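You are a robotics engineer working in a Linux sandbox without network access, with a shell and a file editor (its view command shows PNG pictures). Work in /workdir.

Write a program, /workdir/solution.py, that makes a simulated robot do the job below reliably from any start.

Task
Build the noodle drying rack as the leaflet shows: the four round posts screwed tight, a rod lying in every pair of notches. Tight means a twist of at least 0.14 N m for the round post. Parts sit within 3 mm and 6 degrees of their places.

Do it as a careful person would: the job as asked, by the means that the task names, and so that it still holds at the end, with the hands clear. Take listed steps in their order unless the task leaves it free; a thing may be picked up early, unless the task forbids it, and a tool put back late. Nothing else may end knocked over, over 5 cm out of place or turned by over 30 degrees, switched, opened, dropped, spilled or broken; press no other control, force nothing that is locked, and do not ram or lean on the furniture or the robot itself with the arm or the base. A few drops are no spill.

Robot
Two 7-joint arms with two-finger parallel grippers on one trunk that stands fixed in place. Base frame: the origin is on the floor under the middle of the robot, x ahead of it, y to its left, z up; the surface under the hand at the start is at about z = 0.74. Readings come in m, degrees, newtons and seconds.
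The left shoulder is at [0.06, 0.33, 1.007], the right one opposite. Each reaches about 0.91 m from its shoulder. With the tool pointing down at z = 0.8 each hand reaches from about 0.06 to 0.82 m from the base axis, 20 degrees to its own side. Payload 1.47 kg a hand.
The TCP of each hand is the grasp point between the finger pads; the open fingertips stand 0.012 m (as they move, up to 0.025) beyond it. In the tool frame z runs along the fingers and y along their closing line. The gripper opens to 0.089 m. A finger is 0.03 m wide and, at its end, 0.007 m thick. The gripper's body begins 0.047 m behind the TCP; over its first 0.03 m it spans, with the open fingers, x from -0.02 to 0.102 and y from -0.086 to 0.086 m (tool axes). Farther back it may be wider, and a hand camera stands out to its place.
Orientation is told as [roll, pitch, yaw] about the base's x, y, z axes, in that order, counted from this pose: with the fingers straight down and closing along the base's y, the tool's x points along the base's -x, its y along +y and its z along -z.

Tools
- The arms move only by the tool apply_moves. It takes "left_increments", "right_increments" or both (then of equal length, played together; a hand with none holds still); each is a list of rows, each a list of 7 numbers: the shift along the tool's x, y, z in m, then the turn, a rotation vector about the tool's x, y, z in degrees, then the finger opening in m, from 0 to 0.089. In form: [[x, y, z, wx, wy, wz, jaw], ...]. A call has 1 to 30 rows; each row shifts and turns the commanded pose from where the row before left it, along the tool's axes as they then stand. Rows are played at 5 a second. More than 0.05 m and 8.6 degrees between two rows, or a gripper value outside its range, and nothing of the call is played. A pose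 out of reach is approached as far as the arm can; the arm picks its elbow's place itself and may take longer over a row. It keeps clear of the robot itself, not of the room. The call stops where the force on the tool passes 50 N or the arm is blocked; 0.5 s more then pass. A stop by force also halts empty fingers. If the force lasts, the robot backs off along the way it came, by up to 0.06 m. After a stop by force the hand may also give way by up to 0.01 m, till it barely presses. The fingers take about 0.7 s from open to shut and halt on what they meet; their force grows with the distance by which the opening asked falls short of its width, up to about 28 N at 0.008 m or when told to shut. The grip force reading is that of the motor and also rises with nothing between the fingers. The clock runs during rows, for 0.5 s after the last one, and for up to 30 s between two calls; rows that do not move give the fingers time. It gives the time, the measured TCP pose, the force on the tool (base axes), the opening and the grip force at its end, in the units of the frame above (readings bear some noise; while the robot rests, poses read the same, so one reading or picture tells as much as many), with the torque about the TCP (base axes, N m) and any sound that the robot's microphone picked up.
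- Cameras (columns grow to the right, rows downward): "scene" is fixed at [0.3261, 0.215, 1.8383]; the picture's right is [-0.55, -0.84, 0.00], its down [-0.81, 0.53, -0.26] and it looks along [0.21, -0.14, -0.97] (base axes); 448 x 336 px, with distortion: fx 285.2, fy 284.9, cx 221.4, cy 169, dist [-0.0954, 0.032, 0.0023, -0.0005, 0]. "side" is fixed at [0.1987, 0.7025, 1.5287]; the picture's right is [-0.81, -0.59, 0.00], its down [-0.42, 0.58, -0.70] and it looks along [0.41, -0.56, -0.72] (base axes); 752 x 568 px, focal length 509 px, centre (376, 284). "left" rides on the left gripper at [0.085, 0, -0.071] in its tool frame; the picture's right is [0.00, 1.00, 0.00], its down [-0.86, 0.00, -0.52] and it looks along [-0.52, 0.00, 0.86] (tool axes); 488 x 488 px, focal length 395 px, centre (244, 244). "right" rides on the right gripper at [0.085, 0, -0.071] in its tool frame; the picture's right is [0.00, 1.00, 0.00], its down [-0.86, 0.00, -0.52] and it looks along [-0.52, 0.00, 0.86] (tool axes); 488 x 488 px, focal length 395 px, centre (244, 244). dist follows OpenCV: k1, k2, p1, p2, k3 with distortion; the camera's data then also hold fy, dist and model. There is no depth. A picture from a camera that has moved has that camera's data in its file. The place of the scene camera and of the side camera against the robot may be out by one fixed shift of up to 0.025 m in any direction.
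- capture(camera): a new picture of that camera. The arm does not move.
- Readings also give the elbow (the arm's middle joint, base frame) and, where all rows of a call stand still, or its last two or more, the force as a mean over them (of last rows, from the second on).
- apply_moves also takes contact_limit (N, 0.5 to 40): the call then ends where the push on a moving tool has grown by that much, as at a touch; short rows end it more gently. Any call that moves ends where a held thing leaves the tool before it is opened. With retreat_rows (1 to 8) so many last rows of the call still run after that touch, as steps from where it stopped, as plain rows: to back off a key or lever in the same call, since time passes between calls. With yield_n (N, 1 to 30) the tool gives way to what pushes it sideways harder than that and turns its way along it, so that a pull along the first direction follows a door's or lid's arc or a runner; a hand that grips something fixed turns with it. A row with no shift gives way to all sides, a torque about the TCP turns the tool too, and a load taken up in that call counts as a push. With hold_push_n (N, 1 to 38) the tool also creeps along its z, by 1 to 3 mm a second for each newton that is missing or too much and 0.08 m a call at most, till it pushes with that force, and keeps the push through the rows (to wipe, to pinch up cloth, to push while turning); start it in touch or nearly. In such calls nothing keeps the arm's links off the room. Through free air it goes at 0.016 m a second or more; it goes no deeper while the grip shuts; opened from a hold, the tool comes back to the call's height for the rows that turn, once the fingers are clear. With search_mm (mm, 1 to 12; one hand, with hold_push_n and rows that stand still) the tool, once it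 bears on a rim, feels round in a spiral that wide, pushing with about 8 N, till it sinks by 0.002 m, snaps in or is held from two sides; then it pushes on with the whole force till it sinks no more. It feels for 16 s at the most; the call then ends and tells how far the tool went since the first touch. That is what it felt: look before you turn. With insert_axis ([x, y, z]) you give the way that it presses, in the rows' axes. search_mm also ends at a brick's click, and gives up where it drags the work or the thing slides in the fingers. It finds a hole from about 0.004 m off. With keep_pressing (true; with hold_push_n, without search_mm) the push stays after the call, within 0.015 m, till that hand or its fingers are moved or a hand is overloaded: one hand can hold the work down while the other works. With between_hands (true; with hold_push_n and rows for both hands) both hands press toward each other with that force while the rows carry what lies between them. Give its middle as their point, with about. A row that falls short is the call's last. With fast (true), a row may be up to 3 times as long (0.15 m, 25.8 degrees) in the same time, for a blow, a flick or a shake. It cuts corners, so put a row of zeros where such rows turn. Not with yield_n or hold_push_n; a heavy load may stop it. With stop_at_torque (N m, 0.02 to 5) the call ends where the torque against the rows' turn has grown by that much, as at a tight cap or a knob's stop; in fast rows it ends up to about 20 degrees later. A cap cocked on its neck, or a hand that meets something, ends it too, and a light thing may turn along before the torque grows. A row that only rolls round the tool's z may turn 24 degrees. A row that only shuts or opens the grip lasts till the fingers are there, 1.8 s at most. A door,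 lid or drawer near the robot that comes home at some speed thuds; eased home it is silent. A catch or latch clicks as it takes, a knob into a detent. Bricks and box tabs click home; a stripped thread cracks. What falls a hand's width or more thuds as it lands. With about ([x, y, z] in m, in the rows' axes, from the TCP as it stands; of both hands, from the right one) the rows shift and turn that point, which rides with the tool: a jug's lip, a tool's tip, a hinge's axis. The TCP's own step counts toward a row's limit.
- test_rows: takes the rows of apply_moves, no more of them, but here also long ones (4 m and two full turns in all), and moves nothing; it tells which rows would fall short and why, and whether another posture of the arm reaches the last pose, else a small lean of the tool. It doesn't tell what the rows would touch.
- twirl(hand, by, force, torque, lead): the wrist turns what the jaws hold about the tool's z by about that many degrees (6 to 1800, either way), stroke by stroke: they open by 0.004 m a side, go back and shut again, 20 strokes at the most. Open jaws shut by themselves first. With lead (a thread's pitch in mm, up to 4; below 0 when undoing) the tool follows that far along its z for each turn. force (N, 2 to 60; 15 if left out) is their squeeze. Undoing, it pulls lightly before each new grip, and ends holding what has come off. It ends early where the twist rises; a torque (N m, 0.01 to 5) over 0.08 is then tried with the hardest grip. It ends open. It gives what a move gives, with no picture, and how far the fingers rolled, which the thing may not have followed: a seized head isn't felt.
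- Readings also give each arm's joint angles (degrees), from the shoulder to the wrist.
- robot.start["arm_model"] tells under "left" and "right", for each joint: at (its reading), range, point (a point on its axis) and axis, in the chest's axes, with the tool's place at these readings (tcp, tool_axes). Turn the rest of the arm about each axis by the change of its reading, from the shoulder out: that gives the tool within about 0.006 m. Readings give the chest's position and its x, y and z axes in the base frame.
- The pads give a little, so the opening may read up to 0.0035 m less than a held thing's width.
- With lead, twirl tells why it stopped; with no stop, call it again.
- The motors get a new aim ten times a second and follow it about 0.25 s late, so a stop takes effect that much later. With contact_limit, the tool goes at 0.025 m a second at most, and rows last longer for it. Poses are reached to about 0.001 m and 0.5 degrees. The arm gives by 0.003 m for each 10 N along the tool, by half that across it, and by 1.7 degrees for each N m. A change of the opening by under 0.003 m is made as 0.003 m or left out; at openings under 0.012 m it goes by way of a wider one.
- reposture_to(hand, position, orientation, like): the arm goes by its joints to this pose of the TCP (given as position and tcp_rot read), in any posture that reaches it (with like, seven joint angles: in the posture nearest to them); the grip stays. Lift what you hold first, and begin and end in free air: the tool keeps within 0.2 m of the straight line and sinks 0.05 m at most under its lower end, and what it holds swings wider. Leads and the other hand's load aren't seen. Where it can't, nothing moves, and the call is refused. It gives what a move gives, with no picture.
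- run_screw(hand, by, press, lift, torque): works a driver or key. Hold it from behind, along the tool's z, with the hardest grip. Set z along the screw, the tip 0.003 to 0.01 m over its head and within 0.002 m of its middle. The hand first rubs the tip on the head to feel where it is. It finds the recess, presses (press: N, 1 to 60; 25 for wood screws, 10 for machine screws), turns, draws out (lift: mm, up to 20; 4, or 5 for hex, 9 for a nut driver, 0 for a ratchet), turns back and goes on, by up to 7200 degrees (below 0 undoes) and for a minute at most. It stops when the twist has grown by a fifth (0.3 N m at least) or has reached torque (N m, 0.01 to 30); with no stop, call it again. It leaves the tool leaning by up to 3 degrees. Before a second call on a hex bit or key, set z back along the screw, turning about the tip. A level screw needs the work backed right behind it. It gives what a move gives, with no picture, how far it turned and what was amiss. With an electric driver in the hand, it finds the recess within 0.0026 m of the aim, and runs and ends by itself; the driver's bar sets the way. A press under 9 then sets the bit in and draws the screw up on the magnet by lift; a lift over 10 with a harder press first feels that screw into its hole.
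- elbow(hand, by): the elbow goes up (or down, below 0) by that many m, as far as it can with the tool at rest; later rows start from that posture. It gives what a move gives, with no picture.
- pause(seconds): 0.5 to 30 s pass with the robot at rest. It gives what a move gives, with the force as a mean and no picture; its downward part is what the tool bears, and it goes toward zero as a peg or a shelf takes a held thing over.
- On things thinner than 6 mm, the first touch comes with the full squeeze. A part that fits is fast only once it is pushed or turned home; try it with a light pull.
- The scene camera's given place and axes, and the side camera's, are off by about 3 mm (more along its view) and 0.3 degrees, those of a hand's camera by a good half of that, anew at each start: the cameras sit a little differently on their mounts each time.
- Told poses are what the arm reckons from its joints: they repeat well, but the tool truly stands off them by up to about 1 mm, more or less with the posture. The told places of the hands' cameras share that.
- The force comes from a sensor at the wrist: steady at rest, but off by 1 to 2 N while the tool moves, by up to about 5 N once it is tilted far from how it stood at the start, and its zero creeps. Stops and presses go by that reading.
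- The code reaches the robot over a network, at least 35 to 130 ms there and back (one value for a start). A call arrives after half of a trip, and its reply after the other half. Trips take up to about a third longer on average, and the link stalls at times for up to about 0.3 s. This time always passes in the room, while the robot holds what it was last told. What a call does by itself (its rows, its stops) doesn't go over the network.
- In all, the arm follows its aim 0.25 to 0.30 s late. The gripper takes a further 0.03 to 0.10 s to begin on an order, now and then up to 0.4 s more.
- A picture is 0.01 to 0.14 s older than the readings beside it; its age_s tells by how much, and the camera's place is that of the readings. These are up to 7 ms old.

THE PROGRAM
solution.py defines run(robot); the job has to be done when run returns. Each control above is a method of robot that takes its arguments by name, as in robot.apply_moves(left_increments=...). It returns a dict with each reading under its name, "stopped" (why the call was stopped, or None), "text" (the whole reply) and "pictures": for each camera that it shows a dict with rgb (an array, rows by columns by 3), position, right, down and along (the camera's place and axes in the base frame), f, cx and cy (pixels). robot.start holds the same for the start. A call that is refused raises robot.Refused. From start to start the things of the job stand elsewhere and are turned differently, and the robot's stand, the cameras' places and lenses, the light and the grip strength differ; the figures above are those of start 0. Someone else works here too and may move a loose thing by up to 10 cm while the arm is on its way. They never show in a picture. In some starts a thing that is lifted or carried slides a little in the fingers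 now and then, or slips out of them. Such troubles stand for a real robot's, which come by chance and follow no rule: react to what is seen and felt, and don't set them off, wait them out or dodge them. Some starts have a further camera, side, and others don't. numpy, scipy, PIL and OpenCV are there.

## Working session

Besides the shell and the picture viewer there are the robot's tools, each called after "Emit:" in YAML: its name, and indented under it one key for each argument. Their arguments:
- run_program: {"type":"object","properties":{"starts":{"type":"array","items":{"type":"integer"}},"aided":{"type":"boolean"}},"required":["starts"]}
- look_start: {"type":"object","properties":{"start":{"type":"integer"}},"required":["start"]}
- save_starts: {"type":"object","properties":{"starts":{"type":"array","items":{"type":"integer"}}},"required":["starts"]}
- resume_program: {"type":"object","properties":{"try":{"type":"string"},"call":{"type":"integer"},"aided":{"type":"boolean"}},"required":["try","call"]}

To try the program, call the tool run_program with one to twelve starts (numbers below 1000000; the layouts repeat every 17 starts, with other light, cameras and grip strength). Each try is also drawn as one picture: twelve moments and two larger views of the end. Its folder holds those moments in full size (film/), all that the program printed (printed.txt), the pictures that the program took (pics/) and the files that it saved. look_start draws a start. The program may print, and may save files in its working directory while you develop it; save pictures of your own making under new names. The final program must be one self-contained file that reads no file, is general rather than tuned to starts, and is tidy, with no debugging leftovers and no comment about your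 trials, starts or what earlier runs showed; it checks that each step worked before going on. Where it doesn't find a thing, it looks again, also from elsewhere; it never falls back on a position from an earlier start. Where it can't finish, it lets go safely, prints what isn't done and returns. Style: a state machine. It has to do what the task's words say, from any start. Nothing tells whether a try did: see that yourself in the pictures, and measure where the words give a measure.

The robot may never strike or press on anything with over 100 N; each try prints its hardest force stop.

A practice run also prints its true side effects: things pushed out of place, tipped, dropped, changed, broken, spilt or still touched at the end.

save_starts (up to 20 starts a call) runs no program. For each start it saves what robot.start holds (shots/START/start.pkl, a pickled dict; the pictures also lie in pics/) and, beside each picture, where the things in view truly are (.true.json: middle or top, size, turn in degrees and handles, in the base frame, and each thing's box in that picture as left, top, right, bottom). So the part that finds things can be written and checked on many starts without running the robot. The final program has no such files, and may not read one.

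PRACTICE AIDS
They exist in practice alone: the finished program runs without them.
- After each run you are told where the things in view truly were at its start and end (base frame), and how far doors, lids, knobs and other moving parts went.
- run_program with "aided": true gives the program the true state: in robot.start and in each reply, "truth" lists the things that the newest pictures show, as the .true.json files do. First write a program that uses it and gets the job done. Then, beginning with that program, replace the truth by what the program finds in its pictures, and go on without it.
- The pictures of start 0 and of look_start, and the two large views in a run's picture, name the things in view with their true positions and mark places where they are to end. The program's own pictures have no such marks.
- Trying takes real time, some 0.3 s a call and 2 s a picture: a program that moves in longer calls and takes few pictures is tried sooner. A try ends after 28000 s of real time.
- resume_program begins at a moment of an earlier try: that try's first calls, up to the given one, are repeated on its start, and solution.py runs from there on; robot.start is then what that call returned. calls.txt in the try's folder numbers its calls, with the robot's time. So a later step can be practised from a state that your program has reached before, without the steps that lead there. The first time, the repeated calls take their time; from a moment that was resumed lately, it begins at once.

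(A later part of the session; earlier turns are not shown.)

```bash
cd /workdir; for s in 147 152 149 3052; do echo == $s; cat runs/037_start$s/printed.txt | head -20; grep -n "does not go\|not seated" runs/037_start$s/log.txt; done; cat dev/lg
```

```text
== 147
255 step 2, square post at [0.125, 0.085, 0.0] on the base: it does not go in
543 stopped while trying to bring it over its place and look at both: stopped in row 16 (left hand): the held thing left the tool; the commanded pose is now the measured one
544 a rod slipped out of the fingers
1688 the rack is built
sim 1688s real 1260s cpu 92s calls 783 surveys 2 halts 1 shifts 1 twists [0.21, 0.28, 0.22, 0.21]
203: 114   254.8 PRINT step 2, square post at [0.125, 0.085, 0.0] on the base: it does not go in
== 152
319 step 2, square post at [-0.125, -0.085, 0.0] on the base: it does not go in
326 step 2, square post at [-0.125, -0.085, 0.0] on the base: it does not go in
1688 the rack is built
sim 1688s real 1337s cpu 91s calls 836 surveys 1 halts 0 shifts 2 twists [0.21, 0.2, 0.22, 0.21]
256: 144   318.7 PRINT step 2, square post at [-0.125, -0.085, 0.0] on the base: it does not go in
269: 148   326.2 PRINT step 2, square post at [-0.125, -0.085, 0.0] on the base: it does not go in
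== 149
534 step 4, rod at [0.0, 0.017, 0.117] on the base: not seated
1630 the rack is built
sim 1630s real 1229s cpu 85s calls 802 surveys 1 halts 0 shifts 0 twists [0.22, 0.23, 0.24, 0.24]
480: 268   534.2 PRINT step 4, rod at [0.0, 0.017, 0.117] on the base: not seated
== 3052
293 stopped while trying to take the part: stopped in row 3 (right hand): the held thing left the tool; the commanded pose is now the measured one
294 a rail slipped out of the fingers
598 step 4, rod at [0.0, -0.051, 0.117] on the base: not seated
906 step 4, rod at [0.0, -0.051, 0.117] on the base: not seated
1593 stopped while trying to bring it over its place and look at both: the arm fell short
1596 stopped while trying to bring it over its place and look at both: the arm fell short
1598 stopped while trying to bring it over its place and look at both: the arm fell short
1918 the rack is built
sim 1918s real 1449s cpu 111s calls 999 surveys 2 halts 4 shifts 1 twists [0.24, 0.19, 0.2, 0.21]
607: 319   598.5 PRINT step 4, rod at [0.0, -0.051, 0.117] on the base: not seated
834: 475   905.6 PRINT step 4, rod at [0.0, -0.051, 0.117] on the base: not seated
#!/bin/bash
# lg folder from_call to_call [width]
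awk -v a=$2 -v b=$3 '$1+0>=a && $1+0<=b' runs/$1/log.txt | grep -v "    capture" | sed -e 's/ on the base//' -e 's/stopped in row \([0-9]*\) (.* hand): the force on.*/TOUCH \1/' -e 's/stopped in row \([0-9]*\) (.* hand): the torque.*/TORQUE \1/' -e "s/{'contact_limit': \([0-9.]*\)}/cl\1/" -e "s/{'stop_at_torque': \([0-9.]*\)}/st/" -e "s/, 'insert_axis[^}]*}/}/" -e 's/, / /g' -e 's/   */ /g' | cut -c1-${4:-170}
```

```bash
cd /workdir; dev/lg 037_start152 136 156 200; echo; dev/lg 037_start147 106 120 200; echo; dev/lg 037_start149 236 270 170
```

```text
 136 297.1 fit square post 1 views 1 score 0.79 94 at [ 0.7942 -0.4718 0.8215] d [-0.7 0.9 -0.3] [0.4 0.1 2. ]
 136 297.1 GRASP right step 2 square post at [-0.125 -0.085 0.0]
 137 301.7 r 19 p [0.7906 -0.4702 0.8548] [0.7 14.6 179.8] F [0.0 -0.2 -0.1] T [0.01 -0.01 0.01] w 0.0366 j [ -7 -7 -16] cl4.0 
 138 301.7 fit square post 1 views 1 score 0.80 100 at [ 0.7935 -0.4709 0.8212] d [-0.5 0.3 -0.4] [0.2 0. 0.2]
 139 303.9 r 1 p [0.7897 -0.4705 0.8549] [0.7 14.7 -179.7] F [0.0 0.0 0.1] T [0.02 -0.04 0.0] w 0.0218 j [ -7 -7 -16] 
 140 305.1 r 3 p [0.7891 -0.471 0.8881] [0.8 14.5 -179.7] F [0.2 -0.3 -0.9] T [0.04 0.02 0.0] w 0.0218 j [ -8 -7 -16] 
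 140 305.1 CARRY right step 2 square post at [-0.125 -0.085 0.0]
 141 309.9 r 20 p [0.6454 -0.2593 1.0082] [0.7 14.3 175.9] F [-0.4 -0.3 -0.3] T [0.02 -0.06 0.01] w 0.0218 j [14 -6 13] 
 142 314.3 r 19 p [0.5122 -0.063 0.9082] [0.2 14.8 172.5] F [0.2 -0.3 -0.3] T [0.03 0.03 0.01] w 0.0218 j [28 6 52] 
 143 314.3 fit base 4 views 1 score 0.91 51 at [ 0.4802 -0.0992 0.766 ] d [-0.2 0.3 -0. ] [0. 0. 0.]
 143 314.3 fit square post 1 views 1 score 0.44 65 at [ 0.5157 -0.0635 0.8947] d [ 0.1 -0.1 -0.7] [ 0.4 1. -0. ]
 143 314.3 fit square post 1 views 1 score 0.53 64 at [ 0.5157 -0.0635 0.8947] d [-0.9 -0.3 -1.4] [0.7 0.1 0.1]
 143 314.3 fit square post 1 views 1 score 0.49 69 at [ 0.5157 -0.0635 0.8947] d [-2.7 0.5 -5.9] [-0.7 -4.1 0. ]
 143 314.3 fit square post 1 views 1 score 0.47 66 at [ 0.5157 -0.0635 0.8947] d [-5.7 0.9 -2.9] [ 0.2 2.2 -0. ]
 143 314.3 fit square post 1 views 1 score 0.52 59 at [ 0.5157 -0.0635 0.8947] d [ 0.5 -0.6 2.4] [-0.1 -6.5 0. ]
 143 314.3 fit square post 1 views 1 score 0.46 55 at [ 0.5157 -0.0635 0.8947] d [-8.9 1.6 1.8] [ 0.7 8. -0.1]
 143 314.3 fit square post 1 views 1 score 0.25 61 at [ 0.5157 -0.0635 0.8947] d [-1.5 -0.5 -1.9] [-0.7 -6.6 -0.1]
 143 314.3 fit square post 1 views 1 score 0.20 67 at [ 0.5157 -0.0635 0.8947] d [-4.2 -0.1 -4.8] [-0. 4.1 -0.3]
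 143 314.3 fit square post 1 views 1 score 0.44 37 at [ 0.5157 -0.0635 0.8947] d [ 0.7 -0. 2.2] [-0.8 -3.9 0.1]
 143 314.3 SEAT right step 2 square post at [-0.125 -0.085 0.0]
 144 318.7 r 17 p [0.4784 -0.0979 0.894] [0.8 14.5 172.2] F [-0.1 -0.2 -0.3] T [0.01 -0.01 0.02] w 0.0218 j [27 5 52] cl8.0 TOUCH 17
 144 318.7 PRINT step 2 square post at [-0.125 -0.085 0.0]: it does not go in
 145 320.1 r 3 p [0.4784 -0.0977 0.93] [1.3 14.4 172.4] F [-0.1 -0.2 -0.5] T [0.02 -0.01 0.0] w 0.0218 j [27 6 50] 
 145 320.1 CARRY right step 2 square post at [-0.125 -0.085 0.0]
 146 321.7 r 5 p [0.4722 -0.138 0.9131] [1.3 14.6 172.4] F [0.0 0.0 -0.5] T [-0.02 -0.02 0.0] w 0.0218 j [25 3 46] 
 147 321.7 fit base 4 views 1 score 0.83 113 at [ 0.4802 -0.0992 0.766 ] d [ 0.2 0.8 -0. ] [0. 0. 0.]
 147 321.7 fit square post 1 views 1 score 0.47 70 at [ 0.4757 -0.1388 0.8996] d [ 1.2 0.1 -0.1] [-0.4 -2. 0. ]
 147 321.7 fit square post 1 views 1 score 0.49 70 at [ 0.4757 -0.1388 0.8996] d [1.5 0.1 5.9] [-0.3 -2. 0.1]
 147 321.7 fit square post 1 views 1 score 0.52 71 at [ 0.4757 -0.1388 0.8996] d [-2.9 0.2 -5.7] [-1. -2.8 -0. ]
 147 321.7 fit square post 1 views 1 score 0.46 67 at [ 0.4757 -0.1388 0.8996] d [0.2 0.3 6.7] [ 0.7 5.5 -0.1]
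 147 321.7 fit square post 1 views 1 score 0.61 63 at [ 0.4757 -0.1388 0.8996] d [-0.2 -0. -1.5] [-1.8 -7. 0.2]
 147 321.7 SEAT right step 2 square post at [-0.125 -0.085 0.0]
 148 326.2 r 16 p [0.4778 -0.0969 0.894] [0.5 16.5 172.6] F [-0.3 -0.4 0.9] T [0.02 -0.01 0.02] w 0.0218 j [26 6 54] cl8.0 TOUCH 16
 148 326.2 PRINT step 2 square post at [-0.125 -0.085 0.0]: it does not go in
 149 327.4 r 3 p [0.4767 -0.0977 0.9293] [0.5 16.5 172.6] F [0.0 -0.2 -0.6] T [0.02 -0.02 0.0] w 0.0218 j [26 6 52] 
 149 327.4 CARRY right step 2 square post at [-0.125 -0.085 0.0]
 150 329.1 r 5 p [0.5121 -0.0629 0.9188] [-0.1 16.6 171.8] F [0.0 -0.2 -0.4] T [0.02 -0.01 0.01] w 0.0218 j [27 7 55] 
 151 329.1 fit base 4 views 1 score 0.91 49 at [ 0.4802 -0.0992 0.766 ] d [-0.1 0.4 -0. ] [0. 0. 0.]
 151 329.1 fit square post 1 views 1 score 0.59 66 at [ 0.5161 -0.0634 0.9054] d [-0.5 0. 0.3] [-0.2 -0.5 0. ]
 151 329.1 fit square post 1 views 1 score 0.79 68 at [ 0.5161 -0.0634 0.9054] d [ 0.1 -0. -6.4] [-0.3 -1.1 -0.1]
 151 329.1 fit square post 1 views 1 score 0.76 72 at [ 0.5161 -0.0634 0.9054] d [-1.9 0.3 -6.2] [-0.5 -2.6 0. ]
 151 329.1 SEAT right step 2 square post at [-0.125 -0.085 0.0]
 152 333.3 r 17 p [0.4772 -0.0987 0.8997] [-0.2 15.4 172.4] F [0.0 -0.2 -0.5] T [0.02 0.0 0.02] w 0.0218 j [26 6 52] cl8.0 
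 153 336.6 r 13 p [0.4772 -0.0983 0.8804] [-0.2 15.5 172.3] F [0.5 -0.2 -0.2] T [0.01 -0.09 0.0] w 0.0218 j [25 6 54] cl8.0 TOUCH 13
 154 338.0 r 3 p [0.4774 -0.0982 0.8804] [0.0 15.1 172.4] F [0.0 -0.1 -0.2] T [0.02 0.0 0.0] w 0.0366 j [25 6 53] 
 155 339.4 r 4 p [0.4683 -0.0973 0.9087] [0.0 15.1 172.4] F [0.4 0.0 0.0] T [-0.01 0.05 -0.01] w 0.0366 j [26 7 52] 
 156 340.9 r 4 p [0.4685 -0.0971 0.9539] [0.0 15.1 172.5] F [0.0 -0.2 -0.3] T [0.02 -0.03 0.0] w 0.0366 j [26 7 49] 
 156 340.9 CHECK right step 2 square post at [-0.125 -0.085 0.0]

 106 237.5 r 18 p [0.7882 -0.2493 0.8539] [0.1 14.7 -179.9] F [-0.6 -0.1 0.0] T [0.03 -0.08 0.01] w 0.0369 j [-2 14 15] cl4.0 
 107 237.5 fit square post 1 views 1 score 0.80 98 at [ 0.7918 -0.2496 0.8201] d [0. 0.1 0.1] [ 0.3 -0.3 0. ]
 108 239.2 r 1 p [0.7882 -0.2493 0.8541] [0.1 14.7 -179.9] F [-0.5 -0.1 0.2] T [0.04 -0.08 0.01] w 0.022 j [-2 14 15] 
 109 240.6 r 3 p [0.7884 -0.2498 0.8889] [0.1 14.6 -179.9] F [-0.8 -0.4 -0.4] T [0.06 -0.11 0.0] w 0.022 j [-2 15 14] 
 109 240.6 CARRY right step 2 square post at [0.125 0.085 0.0]
 110 245.3 r 19 p [0.6519 -0.0595 1.0076] [0.2 10.1 -135.5] F [-0.1 0.0 -0.3] T [0.0 -0.01 0.0] w 0.022 j [ 2 30 -13] 
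 111 249.8 r 19 p [0.504 0.1453 0.9069] [0.4 14.1 -86.4] F [0.0 0.2 0.1] T [-0.05 0.0 0.02] w 0.022 j [ 12 42 -38] 
 112 249.8 fit base 3 views 1 score 0.88 120 at [0.4642 0.1469 0.766 ] d [ 0.8 -2. -0.1] [ 0. 0. -0.]
 112 249.8 fit square post 1 views 1 score 0.44 64 at [0.5039 0.1487 0.8933] d [-0.1 0.1 0.6] [ 1.6 -0. 0. ]
 112 249.8 fit square post 1 views 1 score 0.54 66 at [0.5039 0.1487 0.8933] d [-0.9 1.4 1.7] [ 0.4 -0.7 -0. ]
 112 249.8 fit square post 1 views 1 score 0.52 71 at [0.5039 0.1487 0.8933] d [-0.4 -0.3 -6.4] [ 3.9 -0.1 -0. ]
 112 249.8 fit square post 1 views 1 score 0.63 73 at [0.5039 0.1487 0.8933] d [ -0.7 1.1 -10.1] [-6.1 -1.1 -0.2]
 112 249.8 SEAT right step 2 square post at [0.125 0.085 0.0]
 113 253.2 r 12 p [0.4656 0.142 0.8933] [-0.4 11.4 -86.7] F [0.2 0.0 1.3] T [-0.05 0.01 0.02] w 0.022 j [ 13 42 -35] cl8.0 
 114 254.8 r 14 p [0.4656 0.1422 0.8932] [-0.4 11.5 -86.7] F [0.3 0.6 0.6] T [0.01 -0.01 0.02] w 0.022 j [ 13 42 -35] cl8.0 TOUCH 5
 114 254.8 PRINT step 2 square post at [0.125 0.085 0.0]: it does not go in
 115 256.1 r 3 p [0.465 0.1418 0.9276] [-0.5 11.4 -86.7] F [0.1 -0.3 0.0] T [0.03 0.02 0.01] w 0.022 j [ 12 44 -36] 
 115 256.1 CARRY right step 2 square post at [0.125 0.085 0.0]
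 116 257.8 r 5 p [0.4234 0.1713 0.9211] [-0.5 11.3 -86.3] F [0.1 0.3 0.2] T [-0.06 0.0 0.01] w 0.022 j [ 16 44 -31] 
 117 257.8 fit base 3 views 1 score 0.80 89 at [0.4642 0.1469 0.766 ] d [ 1. -2. 0.] [ 0. 0. -0.]
 117 257.8 fit square post 1 views 1 score 0.65 74 at [0.4231 0.174 0.9074] d [ 0.3 -0.4 0.1] [-0.6 0.1 0.1]
 117 257.8 fit square post 1 views 1 score 0.71 74 at [0.4231 0.174 0.9074] d [ 0.3 -0.1 -0.3] [-1.5 0.2 0.1]
 117 257.8 fit square post 1 views 1 score 0.72 74 at [0.4231 0.174 0.9074] d [ 0.2 0.5 -0.6] [-1.9 0.2 0. ]
 117 257.8 SEAT right step 2 square post at [0.125 0.085 0.0]
 118 262.3 r 18 p [0.4657 0.1415 0.8967] [0.0 12.8 -86.8] F [0.3 -0.1 -0.1] T [0.0 0.03 0.03] w 0.022 j [ 12 42 -36] cl8.0 
 119 265.6 r 13 p [0.4662 0.1426 0.8797] [-0.1 12.9 -86.7] F [0.4 0.6 1.0] T [0.01 -0.02 0.02] w 0.022 j [ 12 42 -36] cl8.0 TOUCH 13
 120 267.1 r 3 p [0.4658 0.1417 0.8796] [-0.1 12.9 -86.7] F [0.3 0.1 0.3] T [-0.02 0.05 0.03] w 0.0369 j [ 12 42 -36] 

 236 481.8 fit rod 1 views 1 score 0.67 153 at [0.5018 0.0723 0.883 ] d [-0.1 -0.5 0. ] [-0.1 0. 0.2]
 236 481.8 CHOOSE left step 4 rod at [0.0 0.017 0.117]
 237 481.8 APPROACH left step 4 rod at [0.0 0.051 0.117]
 237 481.8 plan left [0.4957 0.3992 0.7625] cost 3.7 lean [0. 0.] [0.0009 0.1622] grip [0. 0. 0.014] CARRY
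 238 486.4 l 14 p [0.4477 0.0833 1.1029] [-0.1 27.9 164.3] F [-0.4 0.8 0.9] T [-0.07 0.02 -0.02] w 0.0889 j [11 21 16] 
 239 487.6 reposture left [0.4476 0.0836 1.1028] [-0.2 28.0 164.2] [28.9 -23.8 6.2 127.8 -8.7 49.7 23.5] 
 240 487.6 fit base 10 views 1 score 0.69 1898 at [0.5186 0.0721 0.753 ] d [-0.1 0.1 0. ] [0. 0. 0.]
 241 490.4 l 10 p [0.4338 0.3951 0.9899] [0.5 27.9 -175.2] F [-0.6 0.9 0.8] T [-0.14 -0.02 -0.04] w 0.0889 j [ 10 -21 7] 
 242 491.6 reposture left [0.434 0.3951 0.9904] [0.4 27.9 -175.2] [-9.0 -38.3 -2.0 156.9 3.6 33.7 -8.8] 
 243 491.6 fit rod 1 views 1 score 0.83 234 at [0.4957 0.3992 0.7625] d [ 0.3 0.1 -0.6] [0. 0.1 0. ]
 244 493.4 l 5 p [0.4957 0.399 0.8451] [0.1 -0.2 179.6] F [-0.4 0.1 0.1] T [-0.01 -0.05 0.01] w 0.0209 j [ -8 -1 -10] 
 245 493.4 fit rod 1 views 1 score 0.87 154 at [0.496 0.3993 0.7619] d [0.1 0.1 0.3] [0. 0.1 0. ]
 245 493.4 GRASP left step 4 rod at [0.0 0.051 0.117]
 246 498.0 l 19 p [0.496 0.3991 0.7767] [0.1 -0.2 179.1] F [-0.3 -0.1 -0.1] T [0.01 -0.04 0.01] w 0.0209 j [ -8 -1 -10] cl4.0 
 247 498.0 fit rod 1 views 1 score 0.92 82 at [0.496 0.3994 0.7622] d [-0. -0.1 0.4] [-0. -0.1 -0. ]
 248 499.5 l 1 p [0.496 0.3992 0.7766] [0.1 -0.1 179.1] F [-0.2 -0.2 -0.1] T [0.03 0.0 0.01] w 0.0118 j [ -8 -1 -10] 
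 249 500.7 l 3 p [0.4955 0.399 0.8112] [0.1 -0.2 179.1] F [0.0 0.2 -0.4] T [-0.03 0.01 0.0] w 0.0118 j [ -8 -1 -10] 
 249 500.7 CARRY left step 4 rod at [0.0 0.051 0.117]
 250 505.0 l 18 p [0.4747 0.2834 1.0162] [-0.1 -0.2 152.4] F [-0.2 0.0 -0.2] T [0.01 -0.01 0.01] w 0.011 j [ 1 5 -22] 
 251 509.2 l 17 p [0.4268 0.013 0.9915] [0.1 0.0 88.9] F [0.3 0.0 -0.3] T [0.0 0.03 0.0] w 0.011 j [ 20 22 -50] 
 252 509.2 fit base 10 views 1 score 0.59 611 at [0.4677 0.0727 0.883 ] d [ 0.3 0.1 -0. ] [0. 0. 0.]
 252 509.2 SEAT left step 4 rod at [0.0 0.051 0.117]
 253 513.4 l 17 p [0.4677 0.073 0.9867] [0.2 0.0 89.4] F [-0.3 0.1 -0.3] T [-0.02 -0.03 0.0] w 0.011 j [ 15 17 -58] cl8.0 
 254 517.4 l 17 p [0.4683 0.073 0.9124] [0.2 0.0 89.4] F [-0.1 0.0 -0.3] T [-0.01 0.0 0.0] w 0.011 j [ 15 17 -57] cl8.0 
 255 520.2 l 11 p [0.4682 0.0729 0.8974] [0.1 -0.1 89.0] F [-0.6 0.3 0.7] T [0.13 0.01 0.06] w 0.0118 j [ 16 17 -57] cl8.0 TOUCH 11
 256 521.6 l 3 p [0.4683 0.0729 0.8974] [0.1 -0.1 89.0] F [0.0 0.0 0.0] T [0.01 0.01 0.0] w 0.0213 j [ 16 17 -57] 
 257 522.9 l 4 p [0.4679 0.0727 0.9275] [0.0 -0.1 89.0] F [-0.1 -0.1 -0.4] T [0.02 -0.02 0.0] w 0.0213 j [ 15 17 -57] 
 258 524.3 l 4 p [0.4671 0.0727 0.9726] [0.1 -0.1 89.0] F [0.1 0.2 -0.1] T [-0.02 0.02 0.01] w 0.0213 j [ 15 17 -58] 
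 258 524.3 CHECK left step 4 rod at [0.0 0.051 0.117]
 259 524.3 fit rod 1 views 1 score 0.78 147 at [0.4677 0.0727 0.883 ] d [0.5 0.4 0.2] [ 0.1 -0. -0.3]
 259 524.3 CHOOSE left step 4 rod at [0.0 0.051 0.117]
 259 524.3 INSPECT left step 4 rod at [0.0 0.051 0.117]
 260 528.0 l 14 p [0.3846 0.0224 1.1022] [-0.5 28.0 159.0] F [-0.7 0.8 1.0] T [-0.09 -0.02 -0.02] w 0.0889 j [13 29 19] 
 261 529.2 reposture left [0.3846 0.022 1.1027] [-0.5 28.1 159.1] [38.8 -25.5 8.5 128.6 -11.3 51.9 31.5] 
 263 531.0 l 4 p [0.3838 0.1473 1.103] [0.0 28.2 166.0] F [-0.2 0.6 1.1] T [-0.07 0.05 -0.02] w 0.0889 j [34 0 25] 
 265 532.6 l 4 p [0.5119 0.1431 1.1029] [-0.2 27.8 169.0] F [-0.2 0.7 1.0] T [-0.08 0.04 -0.02] w 0.0889 j [31 -5 20] 
 267 534.2 l 4 p [0.5125 0.0199 1.1036] [0.0 27.7 163.3] F [-0.1 0.9 1.4] T [-0.1 0.06 -0.04] w 0.0889 j [35 3 27] 
 268 534.2 fit base 11 views 4 score 0.63 6551 at [0.5185 0.0721 0.753 ] d [-0.2 -0.1 0.3] [ 0. 0. -0.1]
 268 534.2 fit rod 1 views 4 score 0.72 701 at [0.4676 0.0727 0.883 ] d [0.6 1. 1.1] [ 0. -0. -0.3]
 268 534.2 fit rod 1 views 4 score 0.72 701 at [0.4681 0.0737 0.8841] d [0. 0. 0.] [0. 0. 0.]
 268 534.2 fit rod 1 views 4 score 0.58 714 at [0.5016 0.0723 0.883 ] d [-0.2 -0.8 2.6] [-1.8 0. 0.2]
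 268 534.2 fit rod 1 views 4 score 0.69 733 at [0.5014 0.0715 0.8856] d [ 0.1 13.1 -0.3] [0. 0. 0.]
 268 534.2 PRINT step 4 rod at [0.0 0.017 0.117]: not seated
 268 534.2 fit rod 1 views 4 score 0.67 778 at [0.5356 0.0718 0.883 ] d [-0.6 0.5 -0.3] [-0.2 0. 0. ]
 268 534.2 fit rod 1 views 4 score 0.67 778 at [0.535 0.0723 0.8827] d [-0. 0. -0.] [0. 0. 0.]
 268 534.2 fit rod 1 views 4 score 0.65 678 at [0.5696 0.0713 0.883 ] d [ 0.6 0.3 -0.4] [ 0.2 -0. 0.2]
 268 534.2 fit rod 1 views 4 score 0.65 676 at [0.5702 0.0716 0.8826] d [ 0. 0. -0.] [0. 0. 0.]
 268 534.2 fit rod 1 views 4 score 0.65 677 at [0.5702 0.0716 0.8825] d [ 0. -0.1 -0. ] [ 0.1 -0. 0. ]
 268 534.2 fit rod 1 views 4 score 0.65 676 at [0.5702 0.0716 0.8825] d [ 0. -0.1 -0. ] [ 0.1 -0. 0. ]
 268 534.2 CHOOSE left step 4 rod at [0.0 0.051 0.117]
 269 539.2 l 14 p [0.3607 0.4717 1.1096] [5.7 14.1 -159.2] F [-0.7 0.8 0.2] T [-0.11 -0.08 -0.02] w 0.0889 j [ 14 -28 13] 
 270 540.8 reposture left [0.3611 0.4713 1.1098] [5.5 14.1 -159.4] [-26.6 -39.0 -2.5 131.3 6.0 74.5 -9.7] 
```

```bash
cd /workdir; cat build.sh; awk 'length>120 {print FILENAME":"FNR": "length}' src/*.py | wc -l; awk 'length>120 {print FILENAME":"FNR": "$0}' src/*.py; python3 -m pyflakes final.py 2>&1 | head
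```

```text
#!/bin/bash
cd /workdir
cat src/a_head.py src/b_parts.py src/c_vision.py src/c2_search.py src/d_arm.py src/e_scene.py src/f_plan.py src/g_states.py > final.py
if [ "$1" = final ]; then cp final.py solution.py; else cat final.py dev/hook.py "$@" > solution.py; fi
python3 -m py_compile solution.py && (python3 -m pyflakes final.py 2>/dev/null; wc -l final.py)
44
src/c2_search.py:89:             self.levels[level] = {kind: cv2.convertScaleAbs(cv2.GaussianBlur(np.maximum(values, 0.0), (0, 0), 0.7), alpha=255)
src/c2_search.py:151:     return depth - np.clip(depth, 0.0, 0.009) if {a.shape, b.shape} == {ROD, RAIL} else depth      # a rod fits between teeth
src/c_vision.py:64:         warmth = (fine[..., 0] - fine[..., 2]) / (fine[..., 0] + fine[..., 2] + 40)     # wood may be as bright as a tray
src/c_vision.py:90:                     cv2.circle(mask, np.rint(pixel).astype(int).tolist(), int(self.focal * (radius + 0.002) / depth + 1.5), 1, -1)
src/c_vision.py:112:         return (field[..., 0] * (nx * nx - ny * ny) + field[..., 1] * 2 * nx * ny) / sampled(self.light, pixels[:, None]) ** 2
src/d_arm.py:85:                                                    orientation=self.read("tcp_rot"), like=self.relaxed_joints().tolist())
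src/e_scene.py:158:         return sum(3.0 * (length((tools - snag)[..., :2, 3]) < 0.02) * (likeness(tools, snag) > 2.95) for snag in self.snags)
src/e_scene.py:217:                                         [1.5 * shift] * 3 + [3 * tilt, 3 * tilt, 6 * roll], [0.001] * 3 + [1.0, 1.0, roll])):
src/e_scene.py:238:         foot = [self.base] + [slot.part for slot in self.slots if slot.shape is SQUARE_POST and slot.part and self.covered(slot)]
src/e_scene.py:293:         """How much less a match counts where there was a false one before, or along the base's rim, which looks alike."""
src/e_scene.py:299:         for score, part in sorted(((score - self.doubt(part), part) for score, part in matches), key=lambda match: -match[0]):
src/e_scene.py:313:         on_rack = sorted({BASE_TOP + slot.place[2, 3] + 0.022 for slot in self.slots if slot.part and slot.shape is RAIL})
src/e_scene.py:368:                 part.pose = shifted(self.base.pose @ slot.place, THREAD * (slot.shape is ROUND_POST and not slot.tight) * Z)
src/e_scene.py:382:         return abs(self.height(part.middle) - TRAY) > 0.002 or outside_base(self.base.pose, part.balls()[:, :3]).min() < 0.02
src/f_plan.py:23:     return np.array([pose(rotation=turn(X, flip) @ turn(Z, roll)) for flip in flips for roll in range(0, 360, roll_step)])
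src/f_plan.py:36:     ROD: Handling(0.012, 0.021, on_axis(0, 0.025, -0.025, 0.05, -0.05, 0.075, -0.075), on_axis(0.1, -0.1, 0.125, -0.125),
src/f_plan.py:55:             if (pad - back) * np.sqrt(max(1 - slant ** 2, 0.0)) + 0.015 * slant > min(pad - 0.001, 0.004) and back < 0.015:
src/f_plan.py:136:         apart = max(outside_base(scene.base.pose, part.balls()[:, :3]).min(), 0.0)      # the rack soon shuts in near parts
src/f_plan.py:138:             cost = costs + strain(arm, tools) + scene.misgiving(tools) + 0.3 * order + 1.5 * apart + 25.0 * min(apart, 0.12)
src/f_plan.py:179:         costs = length(spots - near[:2]) + (3.0 + 9.0 * aloof) * remote - 8.0 * np.minimum(room, 0.075 if aloof else 0.05)
src/f_plan.py:199:             yield from plans(scene, arms, [part], (np.array(places)[:, None] @ variants).reshape(-1, 4, 4), pad=SHALLOW_PAD)
src/f_plan.py:216:     """The movable parts that keep the hand from `parts`, each with the one it shuts in; those at the freest grasp first."""
src/f_plan.py:219:         neighbours = [other for other in scene.loose + scene.free_rods() if other is not part and overlap(part, other) > -0.16]
src/f_plan.py:259:         tool[2, 3] += max(0.002 - min(scene.headroom(shifted(tool, share * way), 0.0) for share in np.linspace(0, 1, 5)), -0.003)
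src/f_plan.py:266:     """Ways to push parts that lie where they cannot be gripped along their length, to where they can be gripped or swept."""
src/f_plan.py:278:             if not can_grip(scene, arms, part, ROOMY, at=moved) and next(sweeps(scene, arms, part, moved.pose), None) is None:
src/f_plan.py:281:             options = [(cost + strain(arm, np.array([tool, shifted(tool, way)])).max() + scene.misgiving(tool), arm, tool)
src/f_plan.py:283:             for room, (cost, arm, tool) in itertools.product((ROOMY, 3 * TIGHT), sorted(options, key=lambda option: option[0])):
src/f_plan.py:300:     return min(scene.part_clearance(Part(arm.load.shape, tool @ arm.load.pose), obstacles, sagging=True) for tool in tools)
src/f_plan.py:314:         corners = out + [shifted(gate, (height - gate[2, 3]) * Z) for gate in gates if height > gate[2, 3] + 0.002] + back
src/f_plan.py:342:         room = min(sag_room(scene, arm, tools, obstacles), *(scene.clearance(arm, tool, opening, obstacles) for tool in tools))
src/f_plan.py:360:             return np.isfinite(arm.effort(shifted(tool, 0.015 * Z))) and scene.clearance(arm, tool, opening, obstacles) > ROOMY
src/f_plan.py:362:         halves = [list(itertools.takewhile(usable, (turned(middle, hold, Z, way * angle) for angle in range(first, 101, STROKE_STEP))))
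src/f_plan.py:406:             slides.append((base[:3, 3] - depth * inward + offset * along, inward, steps, 10 * distance + 0.03 * abs(spin)))
src/f_plan.py:416:             tool = pose(corner - finger_tip(PUSH_OPENING) * rotation[:, 2] - 0.015 * (turn(np.cross(Z, inward), lean) @ inward),
src/f_plan.py:419:             if np.isfinite(strain(arm, np.array(tools))).all() and access(scene, arm, tools[0], PUSH_OPENING, obstacles) > 0.004 \
src/g_states.py:76:         while scene.ground and goal[2, 3] < 1.2 and scene.clearance(arm, goal, JAW_OPEN, scene.obstacles(), arm.load) < 0.045:
src/g_states.py:120:         found = fit([base], views, [], base.pose, [0.003, 0.003, 0, 0, 0, 1.0], mount_spread=[0.0015, 0.0015, 0.004, 0.2, 0.2, 0.2])
src/g_states.py:249:             yield State.ADJUST, plans(scene, arms, [slot.part], shifted(slot.part.pose, slot.correction)[None], lifting=False)
src/g_states.py:368:         self.sighting = scene.sight_rack([view], self.goal[:3, 3], spin=0.5, within=0.12 if slot.shape in STANDING else 0.2)
src/g_states.py:386:         for tip, play, margin in ((0, 1.0, 0.03), (0, 4.0, 0.08), *((tip, 4.0, 0.1) for tip in (9, -9, 18, -18, 27, -27))):
src/g_states.py:458:         views = [arm.view(self.snapshot_from(part.middle * (1, 1, 0) + (-0.03, aside, 1.19))) for aside in (-0.08, 0.08)]
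src/g_states.py:482:         stroke = [shifted(tool, aside - (THREAD / 2 + PITCH * STROKE_STEP * k / 360) * Z) for k, tool in enumerate(stroke)]
src/g_states.py:483:         if arm.feel_through(*[arm.within_reach(shifted(stroke[len(stroke) // 2], height * Z)) for height in (0.05, 0.03, 0.0)]):
python3.13: No module named pyflakes
```

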